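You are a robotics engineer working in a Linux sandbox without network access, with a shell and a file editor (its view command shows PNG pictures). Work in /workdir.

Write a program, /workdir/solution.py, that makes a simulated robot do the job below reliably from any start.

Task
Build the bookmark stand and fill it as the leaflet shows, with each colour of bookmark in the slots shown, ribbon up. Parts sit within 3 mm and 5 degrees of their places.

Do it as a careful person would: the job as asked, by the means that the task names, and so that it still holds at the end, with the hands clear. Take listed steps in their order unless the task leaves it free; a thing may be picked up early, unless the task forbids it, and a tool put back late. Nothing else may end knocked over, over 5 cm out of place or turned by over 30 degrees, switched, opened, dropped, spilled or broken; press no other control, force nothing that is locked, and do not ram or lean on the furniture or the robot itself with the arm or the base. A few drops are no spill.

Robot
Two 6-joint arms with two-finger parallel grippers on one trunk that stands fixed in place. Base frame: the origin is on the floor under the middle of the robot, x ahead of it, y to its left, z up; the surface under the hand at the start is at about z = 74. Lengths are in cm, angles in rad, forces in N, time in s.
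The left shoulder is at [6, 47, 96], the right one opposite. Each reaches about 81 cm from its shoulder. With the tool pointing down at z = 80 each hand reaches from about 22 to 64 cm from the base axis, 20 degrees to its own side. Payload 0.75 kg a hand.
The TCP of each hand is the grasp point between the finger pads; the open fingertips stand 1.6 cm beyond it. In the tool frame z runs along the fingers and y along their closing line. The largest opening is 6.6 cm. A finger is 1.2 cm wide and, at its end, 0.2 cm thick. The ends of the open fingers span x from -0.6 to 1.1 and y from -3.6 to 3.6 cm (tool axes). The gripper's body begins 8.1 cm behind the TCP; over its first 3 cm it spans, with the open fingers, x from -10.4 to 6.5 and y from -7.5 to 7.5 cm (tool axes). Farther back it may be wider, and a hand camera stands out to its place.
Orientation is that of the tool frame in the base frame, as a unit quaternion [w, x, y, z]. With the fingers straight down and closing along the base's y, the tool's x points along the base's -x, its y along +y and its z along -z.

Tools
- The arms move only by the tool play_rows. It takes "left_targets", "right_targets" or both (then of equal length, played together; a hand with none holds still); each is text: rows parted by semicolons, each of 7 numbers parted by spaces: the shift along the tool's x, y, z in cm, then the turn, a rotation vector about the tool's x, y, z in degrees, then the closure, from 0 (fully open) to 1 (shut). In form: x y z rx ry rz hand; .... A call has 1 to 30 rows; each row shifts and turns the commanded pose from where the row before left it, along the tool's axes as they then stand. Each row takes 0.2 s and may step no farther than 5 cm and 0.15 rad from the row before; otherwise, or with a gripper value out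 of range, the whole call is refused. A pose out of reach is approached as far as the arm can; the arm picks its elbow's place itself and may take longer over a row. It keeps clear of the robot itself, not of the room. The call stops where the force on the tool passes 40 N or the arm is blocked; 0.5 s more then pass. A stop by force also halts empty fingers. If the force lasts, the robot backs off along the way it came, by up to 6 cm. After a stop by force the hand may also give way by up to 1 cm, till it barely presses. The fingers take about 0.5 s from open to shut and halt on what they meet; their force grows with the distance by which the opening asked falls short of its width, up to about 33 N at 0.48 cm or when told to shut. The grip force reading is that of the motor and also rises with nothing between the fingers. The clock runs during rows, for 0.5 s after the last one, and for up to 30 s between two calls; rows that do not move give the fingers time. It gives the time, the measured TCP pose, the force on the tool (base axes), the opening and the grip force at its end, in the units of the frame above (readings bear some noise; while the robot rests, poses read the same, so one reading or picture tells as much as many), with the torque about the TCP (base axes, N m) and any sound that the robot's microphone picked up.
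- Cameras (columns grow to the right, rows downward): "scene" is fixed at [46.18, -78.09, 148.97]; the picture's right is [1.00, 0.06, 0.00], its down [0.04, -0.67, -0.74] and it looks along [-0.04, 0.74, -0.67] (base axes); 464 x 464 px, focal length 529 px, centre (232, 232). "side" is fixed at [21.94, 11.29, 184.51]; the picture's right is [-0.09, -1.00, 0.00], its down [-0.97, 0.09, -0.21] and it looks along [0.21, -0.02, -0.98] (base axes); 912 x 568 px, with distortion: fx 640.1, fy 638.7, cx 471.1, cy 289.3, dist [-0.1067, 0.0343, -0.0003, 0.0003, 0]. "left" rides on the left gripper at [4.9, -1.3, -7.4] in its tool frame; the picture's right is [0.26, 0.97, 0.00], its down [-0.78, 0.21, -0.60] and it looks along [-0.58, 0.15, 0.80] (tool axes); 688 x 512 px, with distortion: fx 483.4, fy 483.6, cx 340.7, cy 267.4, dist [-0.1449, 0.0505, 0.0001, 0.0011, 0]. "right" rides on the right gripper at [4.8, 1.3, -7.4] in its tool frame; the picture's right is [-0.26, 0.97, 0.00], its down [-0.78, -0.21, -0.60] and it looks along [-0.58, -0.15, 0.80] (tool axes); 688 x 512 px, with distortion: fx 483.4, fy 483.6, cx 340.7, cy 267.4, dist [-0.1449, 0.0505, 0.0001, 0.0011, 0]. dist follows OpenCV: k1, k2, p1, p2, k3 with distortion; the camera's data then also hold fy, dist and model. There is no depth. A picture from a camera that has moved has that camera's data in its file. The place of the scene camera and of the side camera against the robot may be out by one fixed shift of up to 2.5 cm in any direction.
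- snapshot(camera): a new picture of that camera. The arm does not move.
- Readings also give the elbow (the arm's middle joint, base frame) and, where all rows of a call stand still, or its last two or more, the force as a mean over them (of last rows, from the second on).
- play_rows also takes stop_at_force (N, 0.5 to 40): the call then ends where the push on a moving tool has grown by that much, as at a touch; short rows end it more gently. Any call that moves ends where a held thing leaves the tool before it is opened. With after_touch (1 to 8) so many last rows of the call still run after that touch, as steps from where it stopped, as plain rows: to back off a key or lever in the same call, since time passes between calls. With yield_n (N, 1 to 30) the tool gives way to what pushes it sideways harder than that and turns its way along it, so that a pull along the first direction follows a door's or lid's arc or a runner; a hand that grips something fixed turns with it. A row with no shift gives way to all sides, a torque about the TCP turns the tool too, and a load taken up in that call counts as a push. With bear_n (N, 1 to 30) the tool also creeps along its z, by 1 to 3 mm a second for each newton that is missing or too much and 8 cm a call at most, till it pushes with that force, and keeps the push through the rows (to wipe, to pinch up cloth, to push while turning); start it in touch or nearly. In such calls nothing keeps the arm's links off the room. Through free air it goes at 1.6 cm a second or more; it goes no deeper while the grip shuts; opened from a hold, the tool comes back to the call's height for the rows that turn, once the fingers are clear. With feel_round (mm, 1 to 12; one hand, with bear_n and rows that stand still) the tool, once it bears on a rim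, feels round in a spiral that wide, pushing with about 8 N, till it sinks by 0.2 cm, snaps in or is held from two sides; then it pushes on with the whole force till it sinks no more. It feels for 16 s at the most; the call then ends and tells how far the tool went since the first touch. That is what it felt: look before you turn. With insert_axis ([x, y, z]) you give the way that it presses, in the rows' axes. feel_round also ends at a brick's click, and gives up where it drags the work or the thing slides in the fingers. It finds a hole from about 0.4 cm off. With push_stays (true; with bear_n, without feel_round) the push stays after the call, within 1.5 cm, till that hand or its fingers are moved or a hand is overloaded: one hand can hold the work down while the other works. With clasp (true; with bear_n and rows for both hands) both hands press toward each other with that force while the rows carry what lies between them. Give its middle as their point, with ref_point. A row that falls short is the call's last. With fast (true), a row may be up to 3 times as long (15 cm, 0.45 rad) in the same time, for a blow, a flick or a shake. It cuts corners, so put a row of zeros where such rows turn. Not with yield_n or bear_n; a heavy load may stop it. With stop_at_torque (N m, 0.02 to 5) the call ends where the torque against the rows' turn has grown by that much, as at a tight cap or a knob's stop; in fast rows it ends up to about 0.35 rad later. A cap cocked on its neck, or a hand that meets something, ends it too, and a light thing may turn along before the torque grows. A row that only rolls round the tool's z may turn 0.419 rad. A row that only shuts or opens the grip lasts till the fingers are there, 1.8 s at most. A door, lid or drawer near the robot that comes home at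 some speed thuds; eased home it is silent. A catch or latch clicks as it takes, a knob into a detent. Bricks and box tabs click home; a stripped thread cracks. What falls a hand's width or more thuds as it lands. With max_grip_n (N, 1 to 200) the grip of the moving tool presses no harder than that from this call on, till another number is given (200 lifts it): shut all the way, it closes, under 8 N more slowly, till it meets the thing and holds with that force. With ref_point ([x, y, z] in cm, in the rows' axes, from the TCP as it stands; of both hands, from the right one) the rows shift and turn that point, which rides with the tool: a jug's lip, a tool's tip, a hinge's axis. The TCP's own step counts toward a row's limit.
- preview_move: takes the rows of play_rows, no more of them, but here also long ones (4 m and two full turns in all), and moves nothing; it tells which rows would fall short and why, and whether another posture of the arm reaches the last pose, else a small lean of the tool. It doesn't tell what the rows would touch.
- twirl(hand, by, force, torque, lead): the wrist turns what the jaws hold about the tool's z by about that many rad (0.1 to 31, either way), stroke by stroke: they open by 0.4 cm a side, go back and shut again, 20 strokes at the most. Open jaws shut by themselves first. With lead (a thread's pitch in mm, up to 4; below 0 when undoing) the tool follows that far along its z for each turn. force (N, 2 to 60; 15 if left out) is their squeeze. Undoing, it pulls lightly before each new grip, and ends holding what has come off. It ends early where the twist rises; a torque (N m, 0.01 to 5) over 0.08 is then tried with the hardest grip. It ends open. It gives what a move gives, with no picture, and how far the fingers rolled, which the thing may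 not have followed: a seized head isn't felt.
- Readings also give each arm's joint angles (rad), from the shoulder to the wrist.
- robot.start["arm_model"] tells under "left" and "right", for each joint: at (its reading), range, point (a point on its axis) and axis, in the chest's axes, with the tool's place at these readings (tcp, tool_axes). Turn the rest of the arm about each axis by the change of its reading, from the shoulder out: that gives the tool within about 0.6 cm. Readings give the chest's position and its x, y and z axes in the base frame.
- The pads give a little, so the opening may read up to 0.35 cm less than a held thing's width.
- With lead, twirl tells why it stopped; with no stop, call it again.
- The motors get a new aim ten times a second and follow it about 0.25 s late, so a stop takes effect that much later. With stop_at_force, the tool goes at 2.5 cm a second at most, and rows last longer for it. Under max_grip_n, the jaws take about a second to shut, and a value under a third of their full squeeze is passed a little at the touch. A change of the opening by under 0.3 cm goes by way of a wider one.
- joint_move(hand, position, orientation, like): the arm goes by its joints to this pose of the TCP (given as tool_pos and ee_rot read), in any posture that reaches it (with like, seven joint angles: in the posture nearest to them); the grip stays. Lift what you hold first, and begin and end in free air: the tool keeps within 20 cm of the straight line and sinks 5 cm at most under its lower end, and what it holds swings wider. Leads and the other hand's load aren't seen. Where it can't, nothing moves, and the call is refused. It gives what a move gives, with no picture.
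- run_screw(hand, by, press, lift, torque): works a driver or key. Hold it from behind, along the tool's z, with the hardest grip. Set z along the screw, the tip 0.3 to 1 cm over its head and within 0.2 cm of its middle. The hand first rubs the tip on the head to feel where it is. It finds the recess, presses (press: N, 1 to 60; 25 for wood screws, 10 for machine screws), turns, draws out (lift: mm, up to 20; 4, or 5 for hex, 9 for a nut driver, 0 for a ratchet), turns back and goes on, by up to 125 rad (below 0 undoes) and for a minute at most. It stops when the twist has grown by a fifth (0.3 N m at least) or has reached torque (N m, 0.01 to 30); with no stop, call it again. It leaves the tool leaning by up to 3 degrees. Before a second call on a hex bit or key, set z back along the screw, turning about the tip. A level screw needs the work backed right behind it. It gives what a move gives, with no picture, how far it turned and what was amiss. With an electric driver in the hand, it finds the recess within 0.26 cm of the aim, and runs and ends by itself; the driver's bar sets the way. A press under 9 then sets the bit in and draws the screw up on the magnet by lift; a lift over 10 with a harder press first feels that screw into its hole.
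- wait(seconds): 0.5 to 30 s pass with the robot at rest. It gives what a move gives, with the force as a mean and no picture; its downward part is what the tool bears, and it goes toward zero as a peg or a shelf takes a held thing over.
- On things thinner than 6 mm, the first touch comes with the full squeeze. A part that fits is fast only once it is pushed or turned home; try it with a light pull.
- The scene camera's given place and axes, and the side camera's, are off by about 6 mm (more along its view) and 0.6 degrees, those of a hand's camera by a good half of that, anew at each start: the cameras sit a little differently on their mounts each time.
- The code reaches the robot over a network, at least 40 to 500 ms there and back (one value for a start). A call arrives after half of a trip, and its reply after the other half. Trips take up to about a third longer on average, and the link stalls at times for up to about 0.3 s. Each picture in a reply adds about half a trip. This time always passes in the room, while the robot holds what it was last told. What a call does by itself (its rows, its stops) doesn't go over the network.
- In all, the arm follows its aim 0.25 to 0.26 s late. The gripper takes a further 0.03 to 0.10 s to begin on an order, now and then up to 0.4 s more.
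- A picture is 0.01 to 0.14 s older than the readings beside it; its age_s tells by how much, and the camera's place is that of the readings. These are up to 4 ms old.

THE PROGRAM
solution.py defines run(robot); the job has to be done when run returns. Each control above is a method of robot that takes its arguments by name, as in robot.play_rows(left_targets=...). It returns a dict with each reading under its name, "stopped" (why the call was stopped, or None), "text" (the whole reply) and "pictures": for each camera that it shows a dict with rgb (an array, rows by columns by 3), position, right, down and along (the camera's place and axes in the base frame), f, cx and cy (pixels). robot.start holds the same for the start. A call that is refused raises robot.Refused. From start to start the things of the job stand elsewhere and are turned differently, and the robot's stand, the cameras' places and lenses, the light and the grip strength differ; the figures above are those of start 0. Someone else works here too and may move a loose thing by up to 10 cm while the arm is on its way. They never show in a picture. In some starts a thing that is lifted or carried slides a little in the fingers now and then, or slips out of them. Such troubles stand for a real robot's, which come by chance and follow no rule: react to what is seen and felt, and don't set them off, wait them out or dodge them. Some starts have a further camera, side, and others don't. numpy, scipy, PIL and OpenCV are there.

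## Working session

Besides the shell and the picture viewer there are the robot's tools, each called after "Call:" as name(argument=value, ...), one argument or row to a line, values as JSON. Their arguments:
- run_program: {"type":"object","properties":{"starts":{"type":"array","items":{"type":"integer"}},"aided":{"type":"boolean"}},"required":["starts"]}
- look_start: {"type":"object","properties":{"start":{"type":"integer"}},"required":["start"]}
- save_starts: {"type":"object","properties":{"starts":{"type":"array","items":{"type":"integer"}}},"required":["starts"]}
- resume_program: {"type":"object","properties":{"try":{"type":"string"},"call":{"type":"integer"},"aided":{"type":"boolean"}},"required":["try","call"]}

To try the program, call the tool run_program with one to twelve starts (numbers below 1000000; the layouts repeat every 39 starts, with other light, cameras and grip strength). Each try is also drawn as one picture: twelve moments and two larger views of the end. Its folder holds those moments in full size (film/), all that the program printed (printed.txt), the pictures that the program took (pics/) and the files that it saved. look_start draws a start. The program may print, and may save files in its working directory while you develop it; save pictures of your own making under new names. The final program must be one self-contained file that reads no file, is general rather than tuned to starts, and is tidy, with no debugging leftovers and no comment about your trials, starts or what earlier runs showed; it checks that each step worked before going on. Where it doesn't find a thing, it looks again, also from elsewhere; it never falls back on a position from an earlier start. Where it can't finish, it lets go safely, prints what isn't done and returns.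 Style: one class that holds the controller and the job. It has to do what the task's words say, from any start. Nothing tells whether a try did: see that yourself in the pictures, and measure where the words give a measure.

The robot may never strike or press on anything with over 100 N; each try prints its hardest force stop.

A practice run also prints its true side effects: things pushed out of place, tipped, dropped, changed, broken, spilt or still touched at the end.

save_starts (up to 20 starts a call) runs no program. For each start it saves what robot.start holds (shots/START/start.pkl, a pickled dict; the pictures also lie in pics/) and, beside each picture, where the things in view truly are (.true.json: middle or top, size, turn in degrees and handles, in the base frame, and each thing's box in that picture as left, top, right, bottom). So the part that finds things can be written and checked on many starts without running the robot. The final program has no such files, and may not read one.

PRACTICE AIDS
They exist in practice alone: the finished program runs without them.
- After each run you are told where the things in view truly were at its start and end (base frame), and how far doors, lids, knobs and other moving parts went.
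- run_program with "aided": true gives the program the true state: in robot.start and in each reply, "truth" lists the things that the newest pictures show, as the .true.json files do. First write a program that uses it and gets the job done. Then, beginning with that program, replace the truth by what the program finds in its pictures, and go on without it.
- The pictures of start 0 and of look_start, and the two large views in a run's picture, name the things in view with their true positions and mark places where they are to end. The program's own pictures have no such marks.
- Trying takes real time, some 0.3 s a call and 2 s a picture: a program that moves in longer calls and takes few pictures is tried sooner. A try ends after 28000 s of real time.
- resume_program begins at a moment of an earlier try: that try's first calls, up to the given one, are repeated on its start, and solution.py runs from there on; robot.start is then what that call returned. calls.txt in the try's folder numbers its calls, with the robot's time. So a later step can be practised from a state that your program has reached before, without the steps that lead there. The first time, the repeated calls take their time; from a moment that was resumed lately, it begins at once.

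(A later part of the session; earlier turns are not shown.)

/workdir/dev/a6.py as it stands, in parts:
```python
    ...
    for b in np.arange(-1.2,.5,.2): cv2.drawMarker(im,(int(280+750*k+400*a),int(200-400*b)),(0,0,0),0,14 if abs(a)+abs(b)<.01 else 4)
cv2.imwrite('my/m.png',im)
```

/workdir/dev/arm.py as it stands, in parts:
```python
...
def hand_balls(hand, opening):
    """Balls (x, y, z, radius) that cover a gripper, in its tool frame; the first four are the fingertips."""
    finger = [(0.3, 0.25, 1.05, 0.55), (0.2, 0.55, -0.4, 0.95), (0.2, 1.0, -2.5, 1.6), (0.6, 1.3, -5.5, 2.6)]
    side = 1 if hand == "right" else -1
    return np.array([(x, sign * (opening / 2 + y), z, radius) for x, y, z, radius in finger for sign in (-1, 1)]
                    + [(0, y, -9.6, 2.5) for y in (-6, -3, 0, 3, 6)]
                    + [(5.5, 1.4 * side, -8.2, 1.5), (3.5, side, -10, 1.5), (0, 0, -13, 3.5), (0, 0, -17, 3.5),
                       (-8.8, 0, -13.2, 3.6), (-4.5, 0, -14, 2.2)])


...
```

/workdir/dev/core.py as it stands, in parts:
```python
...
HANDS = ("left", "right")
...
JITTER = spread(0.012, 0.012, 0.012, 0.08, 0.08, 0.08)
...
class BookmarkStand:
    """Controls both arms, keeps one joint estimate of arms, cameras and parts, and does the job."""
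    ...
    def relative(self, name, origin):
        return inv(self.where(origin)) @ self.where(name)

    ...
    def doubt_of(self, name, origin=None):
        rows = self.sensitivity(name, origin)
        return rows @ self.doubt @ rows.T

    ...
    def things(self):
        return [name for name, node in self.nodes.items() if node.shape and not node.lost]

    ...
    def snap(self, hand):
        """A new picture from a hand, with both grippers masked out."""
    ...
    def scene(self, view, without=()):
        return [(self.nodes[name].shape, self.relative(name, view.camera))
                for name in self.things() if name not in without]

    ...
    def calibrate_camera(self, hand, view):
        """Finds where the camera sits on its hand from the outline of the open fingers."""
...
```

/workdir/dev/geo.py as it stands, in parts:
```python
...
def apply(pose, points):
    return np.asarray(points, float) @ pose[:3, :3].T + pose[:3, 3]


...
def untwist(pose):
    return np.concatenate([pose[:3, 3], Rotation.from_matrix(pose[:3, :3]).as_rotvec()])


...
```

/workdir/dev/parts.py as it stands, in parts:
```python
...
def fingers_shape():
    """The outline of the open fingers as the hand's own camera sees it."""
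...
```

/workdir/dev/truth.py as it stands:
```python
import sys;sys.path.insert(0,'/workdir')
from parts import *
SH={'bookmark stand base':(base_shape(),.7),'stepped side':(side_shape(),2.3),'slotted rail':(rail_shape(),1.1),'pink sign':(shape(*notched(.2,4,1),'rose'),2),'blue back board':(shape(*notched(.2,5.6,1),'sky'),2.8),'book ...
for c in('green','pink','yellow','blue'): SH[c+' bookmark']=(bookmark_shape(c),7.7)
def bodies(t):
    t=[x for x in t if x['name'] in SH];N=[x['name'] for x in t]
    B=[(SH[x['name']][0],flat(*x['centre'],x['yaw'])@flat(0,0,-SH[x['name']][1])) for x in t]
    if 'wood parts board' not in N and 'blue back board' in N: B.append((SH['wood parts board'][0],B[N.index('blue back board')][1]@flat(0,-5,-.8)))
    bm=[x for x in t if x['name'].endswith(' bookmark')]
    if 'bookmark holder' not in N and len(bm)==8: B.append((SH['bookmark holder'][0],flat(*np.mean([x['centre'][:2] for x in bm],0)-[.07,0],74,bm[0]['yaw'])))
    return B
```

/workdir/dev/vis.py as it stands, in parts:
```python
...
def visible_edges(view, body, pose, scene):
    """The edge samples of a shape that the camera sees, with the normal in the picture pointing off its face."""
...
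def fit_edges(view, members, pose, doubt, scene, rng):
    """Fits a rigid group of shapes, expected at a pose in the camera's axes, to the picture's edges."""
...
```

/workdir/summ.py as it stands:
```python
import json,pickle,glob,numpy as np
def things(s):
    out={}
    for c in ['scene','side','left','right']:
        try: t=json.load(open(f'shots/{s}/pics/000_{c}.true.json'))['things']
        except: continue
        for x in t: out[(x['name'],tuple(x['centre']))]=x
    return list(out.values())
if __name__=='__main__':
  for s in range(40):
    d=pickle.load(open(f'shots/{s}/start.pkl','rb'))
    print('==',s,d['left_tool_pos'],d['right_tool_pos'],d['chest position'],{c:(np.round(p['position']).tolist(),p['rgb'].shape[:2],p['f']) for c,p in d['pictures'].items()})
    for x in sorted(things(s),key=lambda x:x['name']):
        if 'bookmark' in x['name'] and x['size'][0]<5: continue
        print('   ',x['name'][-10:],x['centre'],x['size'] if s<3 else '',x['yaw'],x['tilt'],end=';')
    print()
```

View /workdir/start0/pics/000_scene.png

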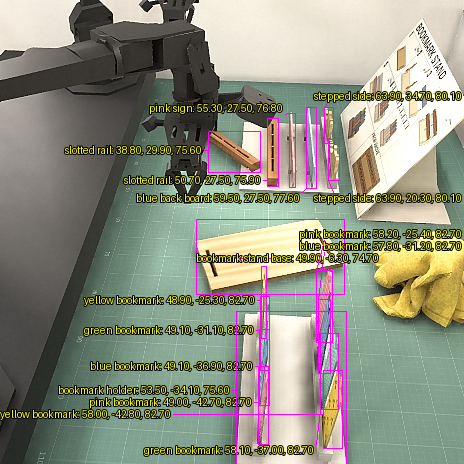

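View /workdir/start0/pics/000_side.png

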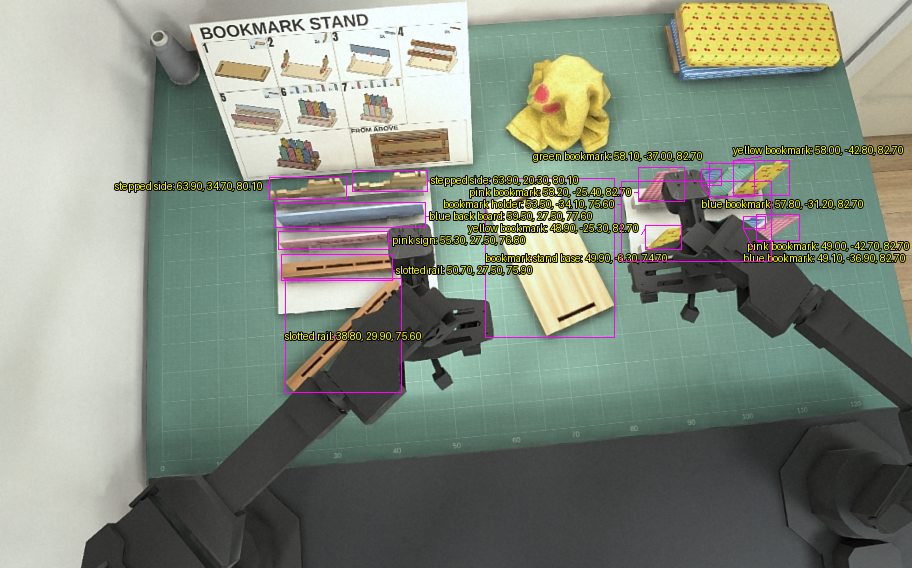

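```bash
cd /workdir/dev && sed -i 's/(0, y, -9.6, 2.5) for y in (-6, -3, 0, 3, 6)/(0, y, -9.3, 2.3) for y in (-6.3, -3, 0, 3, 6.3)/; s/(-8.8, 0, -13.2, 3.6)/(-8.8, 0, -12.2, 3.6)/' arm.py && cat > show.py <<'EOF'
from core import *
def overlay(s,view,rgb,z=1,names=None):
    im=cv2.resize(rgb,None,fx=z,fy=z,interpolation=cv2.INTER_CUBIC);sc=s.scene(view)
    for n in names or s.things():
        e=visible_edges(view,s.nodes[n].shape,s.relative(n,view.camera),sc)
        f=view.fits.get(n);col=(0,0,255) if f is None else (255,0,255) if f.good else (255,0,0)
        for u in e.pixels: cv2.circle(im,tuple(np.rint(((u+.5)*z-.5)*16).astype(int)),12,col,-1,cv2.LINE_AA,4)
    return im[::-1,::-1].copy()
def dots(im,uv,col=(255,0,255),z=1,r=12):
    for u in uv: cv2.circle(im,tuple(np.rint(((u+.5)*z-.5)*16).astype(int)),r,col,-1,cv2.LINE_AA,4)
    return im
def grid(ims,cols):
    ims=list(ims)+[ims[0]*0]*(-len(ims)%cols)
    return np.vstack([np.hstack(ims[i:i+cols]) for i in range(0,len(ims),cols)])
def save(im,f='/workdir/my/m.jpg',k=1):
    if k!=1: im=cv2.resize(im,None,fx=k,fy=k,interpolation=cv2.INTER_AREA)
    cv2.imwrite(f,im[...,::-1])
class Fake:
    def __init__(s,start): s.start=start;s.pics=dict(start['pictures'])
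    def snapshot(s,camera): return dict(pictures={camera:s.pics[camera]})
EOF
cat > b1.py <<'EOF'
from show import *
import pickle,time
np.set_printoptions(linewidth=200,suppress=True,precision=2)
ims=[]
for k in range(0,40,3):
    st=pickle.load(open(f'../shots/{k}/start.pkl','rb'));s=BookmarkStand(Fake(st))
    for h in HANDS:
        t=time.time();v=s.snap(h);t1=time.time();M0=s.relative(v.camera,h);ok=s.calibrate_camera(h,v)
        bare=Record(**{**vars(v),'covered':0*v.covered})
        f=fit_edges(bare,[(fingers_shape(),np.eye(4))],s.relative(h,v.camera),s.doubt_of(h,v.camera)+JITTER,[],s.rng)
        print(k,h,ok,untwist(inv(M0)@s.relative(v.camera,h))*[1,1,1,57,57,57],np.sqrt(np.diag(s.doubt_of(h,v.camera)))*[1,1,1,57,57,57],f and round(f.edges,2),f and round(f.amount),'%.2f %.2f'%(t1-t,time.time()-t1))
        if k<9:
            im=dots(st['pictures'][h]['rgb'].copy(),visible_edges(bare,fingers_shape(),s.relative(h,v.camera),[]).pixels);ims.append(im[::-1,::-1])
save(grid(ims,2),k=.8)
EOF
OMP_NUM_THREADS=1 python3 b1.py
```

```text
0 left True [-0.26  0.09 -0.1  -0.16 -0.31 -0.4 ] [0.02 0.02 0.03 0.23 0.23 0.17] 1.0 142 0.03 0.22
0 right True [-0.1   0.19 -0.64 -0.1   0.14  0.19] [0.02 0.02 0.03 0.23 0.24 0.17] 0.99 142 0.02 0.20
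3 left True [ 0.02 -0.1   0.59 -0.28 -0.17  0.01] [0.01 0.02 0.02 0.23 0.22 0.16] 0.99 142 0.02 0.22
3 right True [-0.02  0.19  0.16 -0.05 -0.01  0.3 ] [0.01 0.02 0.02 0.23 0.23 0.16] 1.0 142 0.02 0.21
6 left True [ 0.21  0.11  0.02 -0.42 -0.04  0.32] [0.01 0.02 0.03 0.23 0.24 0.17] 0.98 142 0.03 0.25
6 right True [-0.06 -0.07  0.62 -0.29 -0.09  0.2 ] [0.01 0.02 0.02 0.23 0.22 0.16] 1.0 142 0.03 0.24
9 left True [-0.06  0.29 -0.32 -0.24 -0.06  0.14] [0.02 0.02 0.03 0.23 0.23 0.16] 1.0 142 0.02 0.24
9 right True [ 0.01  0.42 -0.56 -0.43  0.15 -0.  ] [0.02 0.02 0.03 0.23 0.24 0.17] 1.0 142 0.03 0.24
12 left True [ 0.03  0.16 -0.51 -0.3  -0.13 -0.27] [0.02 0.02 0.03 0.23 0.23 0.17] 0.98 142 0.03 0.30
12 right True [-0.23 -0.39  0.48 -0.13  0.    0.15] [0.01 0.02 0.02 0.23 0.23 0.18] 1.0 142 0.03 0.30
15 left True [-0.07  0.39 -0.53 -0.33 -0.13 -0.13] [0.02 0.02 0.03 0.24 0.24 0.17] 0.98 142 0.03 0.30
15 right True [-0.16  0.09  0.08 -0.36  0.13  0.25] [0.01 0.02 0.02 0.23 0.23 0.16] 1.0 142 0.03 0.30
18 left True [ 0.5   0.02 -0.16 -0.41  0.02  0.46] [0.02 0.02 0.03 0.23 0.24 0.18] 0.96 142 0.03 0.30
18 right True [-0.    0.06  0.95 -0.38 -0.   -0.06] [0.01 0.02 0.02 0.23 0.22 0.15] 1.0 141 0.03 0.26
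21 left True [ 0.02  0.02 -0.67 -0.18  0.   -0.64] [0.02 0.02 0.03 0.23 0.24 0.18] 1.0 142 0.03 0.22
21 right True [ 0.02 -0.39 -0.26 -0.03  0.03  0.07] [0.02 0.02 0.03 0.23 0.24 0.18] 1.0 142 0.03 0.24
24 left True [-0.02  0.33  0.16 -0.2  -0.2  -0.02] [0.01 0.02 0.03 0.24 0.23 0.16] 0.99 142 0.02 0.24
24 right True [-0.01 -0.46  0.58  0.08  0.13  0.27] [0.02 0.02 0.02 0.23 0.24 0.18] 1.0 142 0.03 0.23
27 left True [-0.24 -0.05  0.15  0.01 -0.1  -0.58] [0.01 0.02 0.03 0.23 0.24 0.17] 0.98 142 0.03 0.22
27 right True [ 0.02  0.02  0.5  -0.3   0.22  0.05] [0.01 0.02 0.03 0.23 0.24 0.17] 0.98 142 0.03 0.23
30 left True [ 0.09  0.14  0.02  0.09 -0.03 -0.2 ] [0.01 0.02 0.03 0.23 0.24 0.16] 0.99 142 0.03 0.22
30 right True [-0.08  0.36 -0.79 -0.26  0.28  0.1 ] [0.02 0.02 0.03 0.24 0.24 0.17] 0.99 142 0.02 0.21
33 left True [-0.06  0.44 -0.53  0.13 -0.14  0.09] [0.02 0.02 0.03 0.23 0.24 0.16] 1.0 142 0.03 0.21
33 right True [ 0.53 -0.16  0.06 -0.06  0.21  0.34] [0.02 0.02 0.03 0.23 0.23 0.17] 0.99 142 0.03 0.21
36 left True [ 0.2  -0.23 -0.68 -0.16 -0.01 -0.22] [0.02 0.02 0.03 0.23 0.24 0.18] 0.94 142 0.03 0.22
36 right True [-0.07  0.26 -0.22 -0.47  0.38  0.31] [0.02 0.02 0.03 0.24 0.24 0.16] 0.99 142 0.03 0.33
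39 left True [ 0.07  0.07 -0.27  0.07 -0.11 -0.45] [0.02 0.02 0.03 0.23 0.23 0.17] 0.98 142 0.03 0.35
39 right True [-0.02  0.46 -0.46 -0.32  0.13  0.06] [0.02 0.02 0.03 0.24 0.23 0.16] 0.99 142 0.03 0.34
```

View /workdir/my/m.jpg

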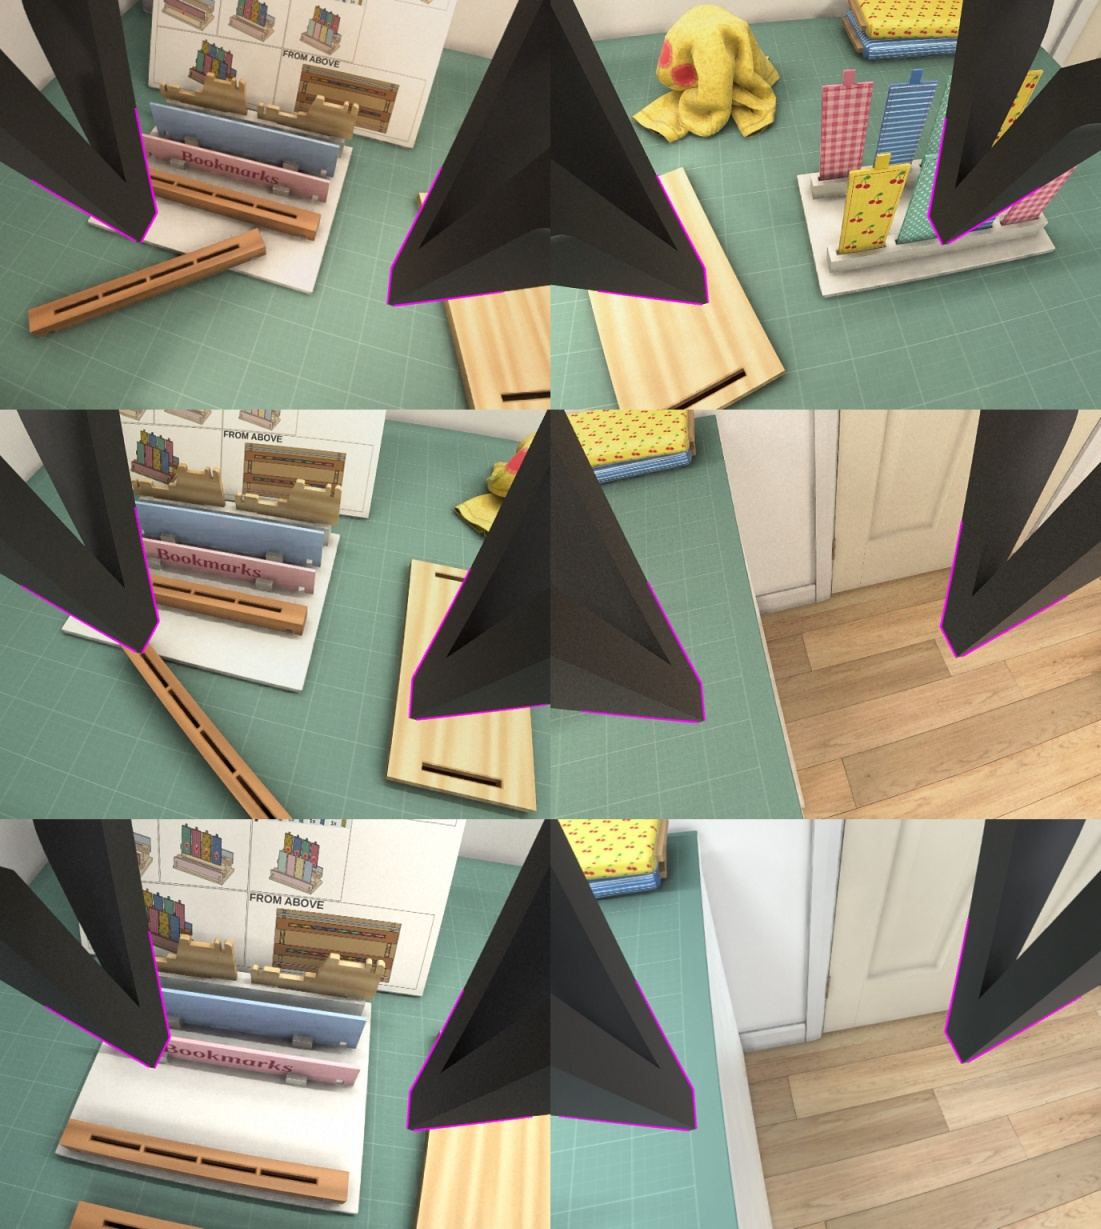

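```bash
cd /workdir && cat > dev/b2.py <<'EOF'
import sys,os;sys.path.insert(0,'/workdir');sys.path.insert(0,'/workdir/dev');os.chdir('/workdir')
from summ import things
from truth import *
from show import grid,save
import pickle
ims=[];L=[]
col=dict(pine=(230,200,140),ply=(150,110,50),orange=(230,110,30),rose=(250,120,160),sky=(90,140,250),white=(235,235,235),green=(0,160,90),pink=(250,90,160),yellow=(230,210,0),blue=(50,90,220))
for s in range(39):
    B=bodies(things(s));im=np.full((150,290,3),(70,110,95),np.uint8);L.append([(b.colour if b.colour!='white' else ('rack' if len(b.low)>4 else 'holder'),T) for b,T in B])
    for b,T in sorted(B,key=lambda x:x[0].colour!='white'):
        lo,hi=b.low.min(0),b.high.max(0);c=apply(T,[(lo[0],lo[1],0),(hi[0],lo[1],0),(hi[0],hi[1],0),(lo[0],hi[1],0)])
        cv2.fillConvexPoly(im,np.rint(np.c_[(64-c[:,1])*2.4,(72-c[:,0])*2.4]*16).astype(np.int32),col[b.colour],cv2.LINE_AA,4)
    cv2.line(im,(0,int(52*2.4)),(290,int(52*2.4)),(0,0,0));cv2.line(im,(int(64*2.4),120),(int(64*2.4),150),(0,0,0))
    cv2.putText(im,str(s),(262,145),0,.5,(255,255,255));im[0]=0;im[:,0]=0;ims.append(im)
save(grid(ims,5),'my/m.png');pickle.dump(L,open('dev/layouts.pkl','wb'));print([len(l) for l in L])
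EOF
OMP_NUM_THREADS=1 python3 dev/b2.py
```

```text
[17, 17, 17, 17, 17, 17, 17, 17, 17, 17, 17, 17, 17, 17, 17, 17, 17, 17, 17, 17, 17, 17, 17, 17, 17, 17, 17, 17, 17, 17, 17, 17, 17, 17, 17, 17, 17, 17, 17]
```

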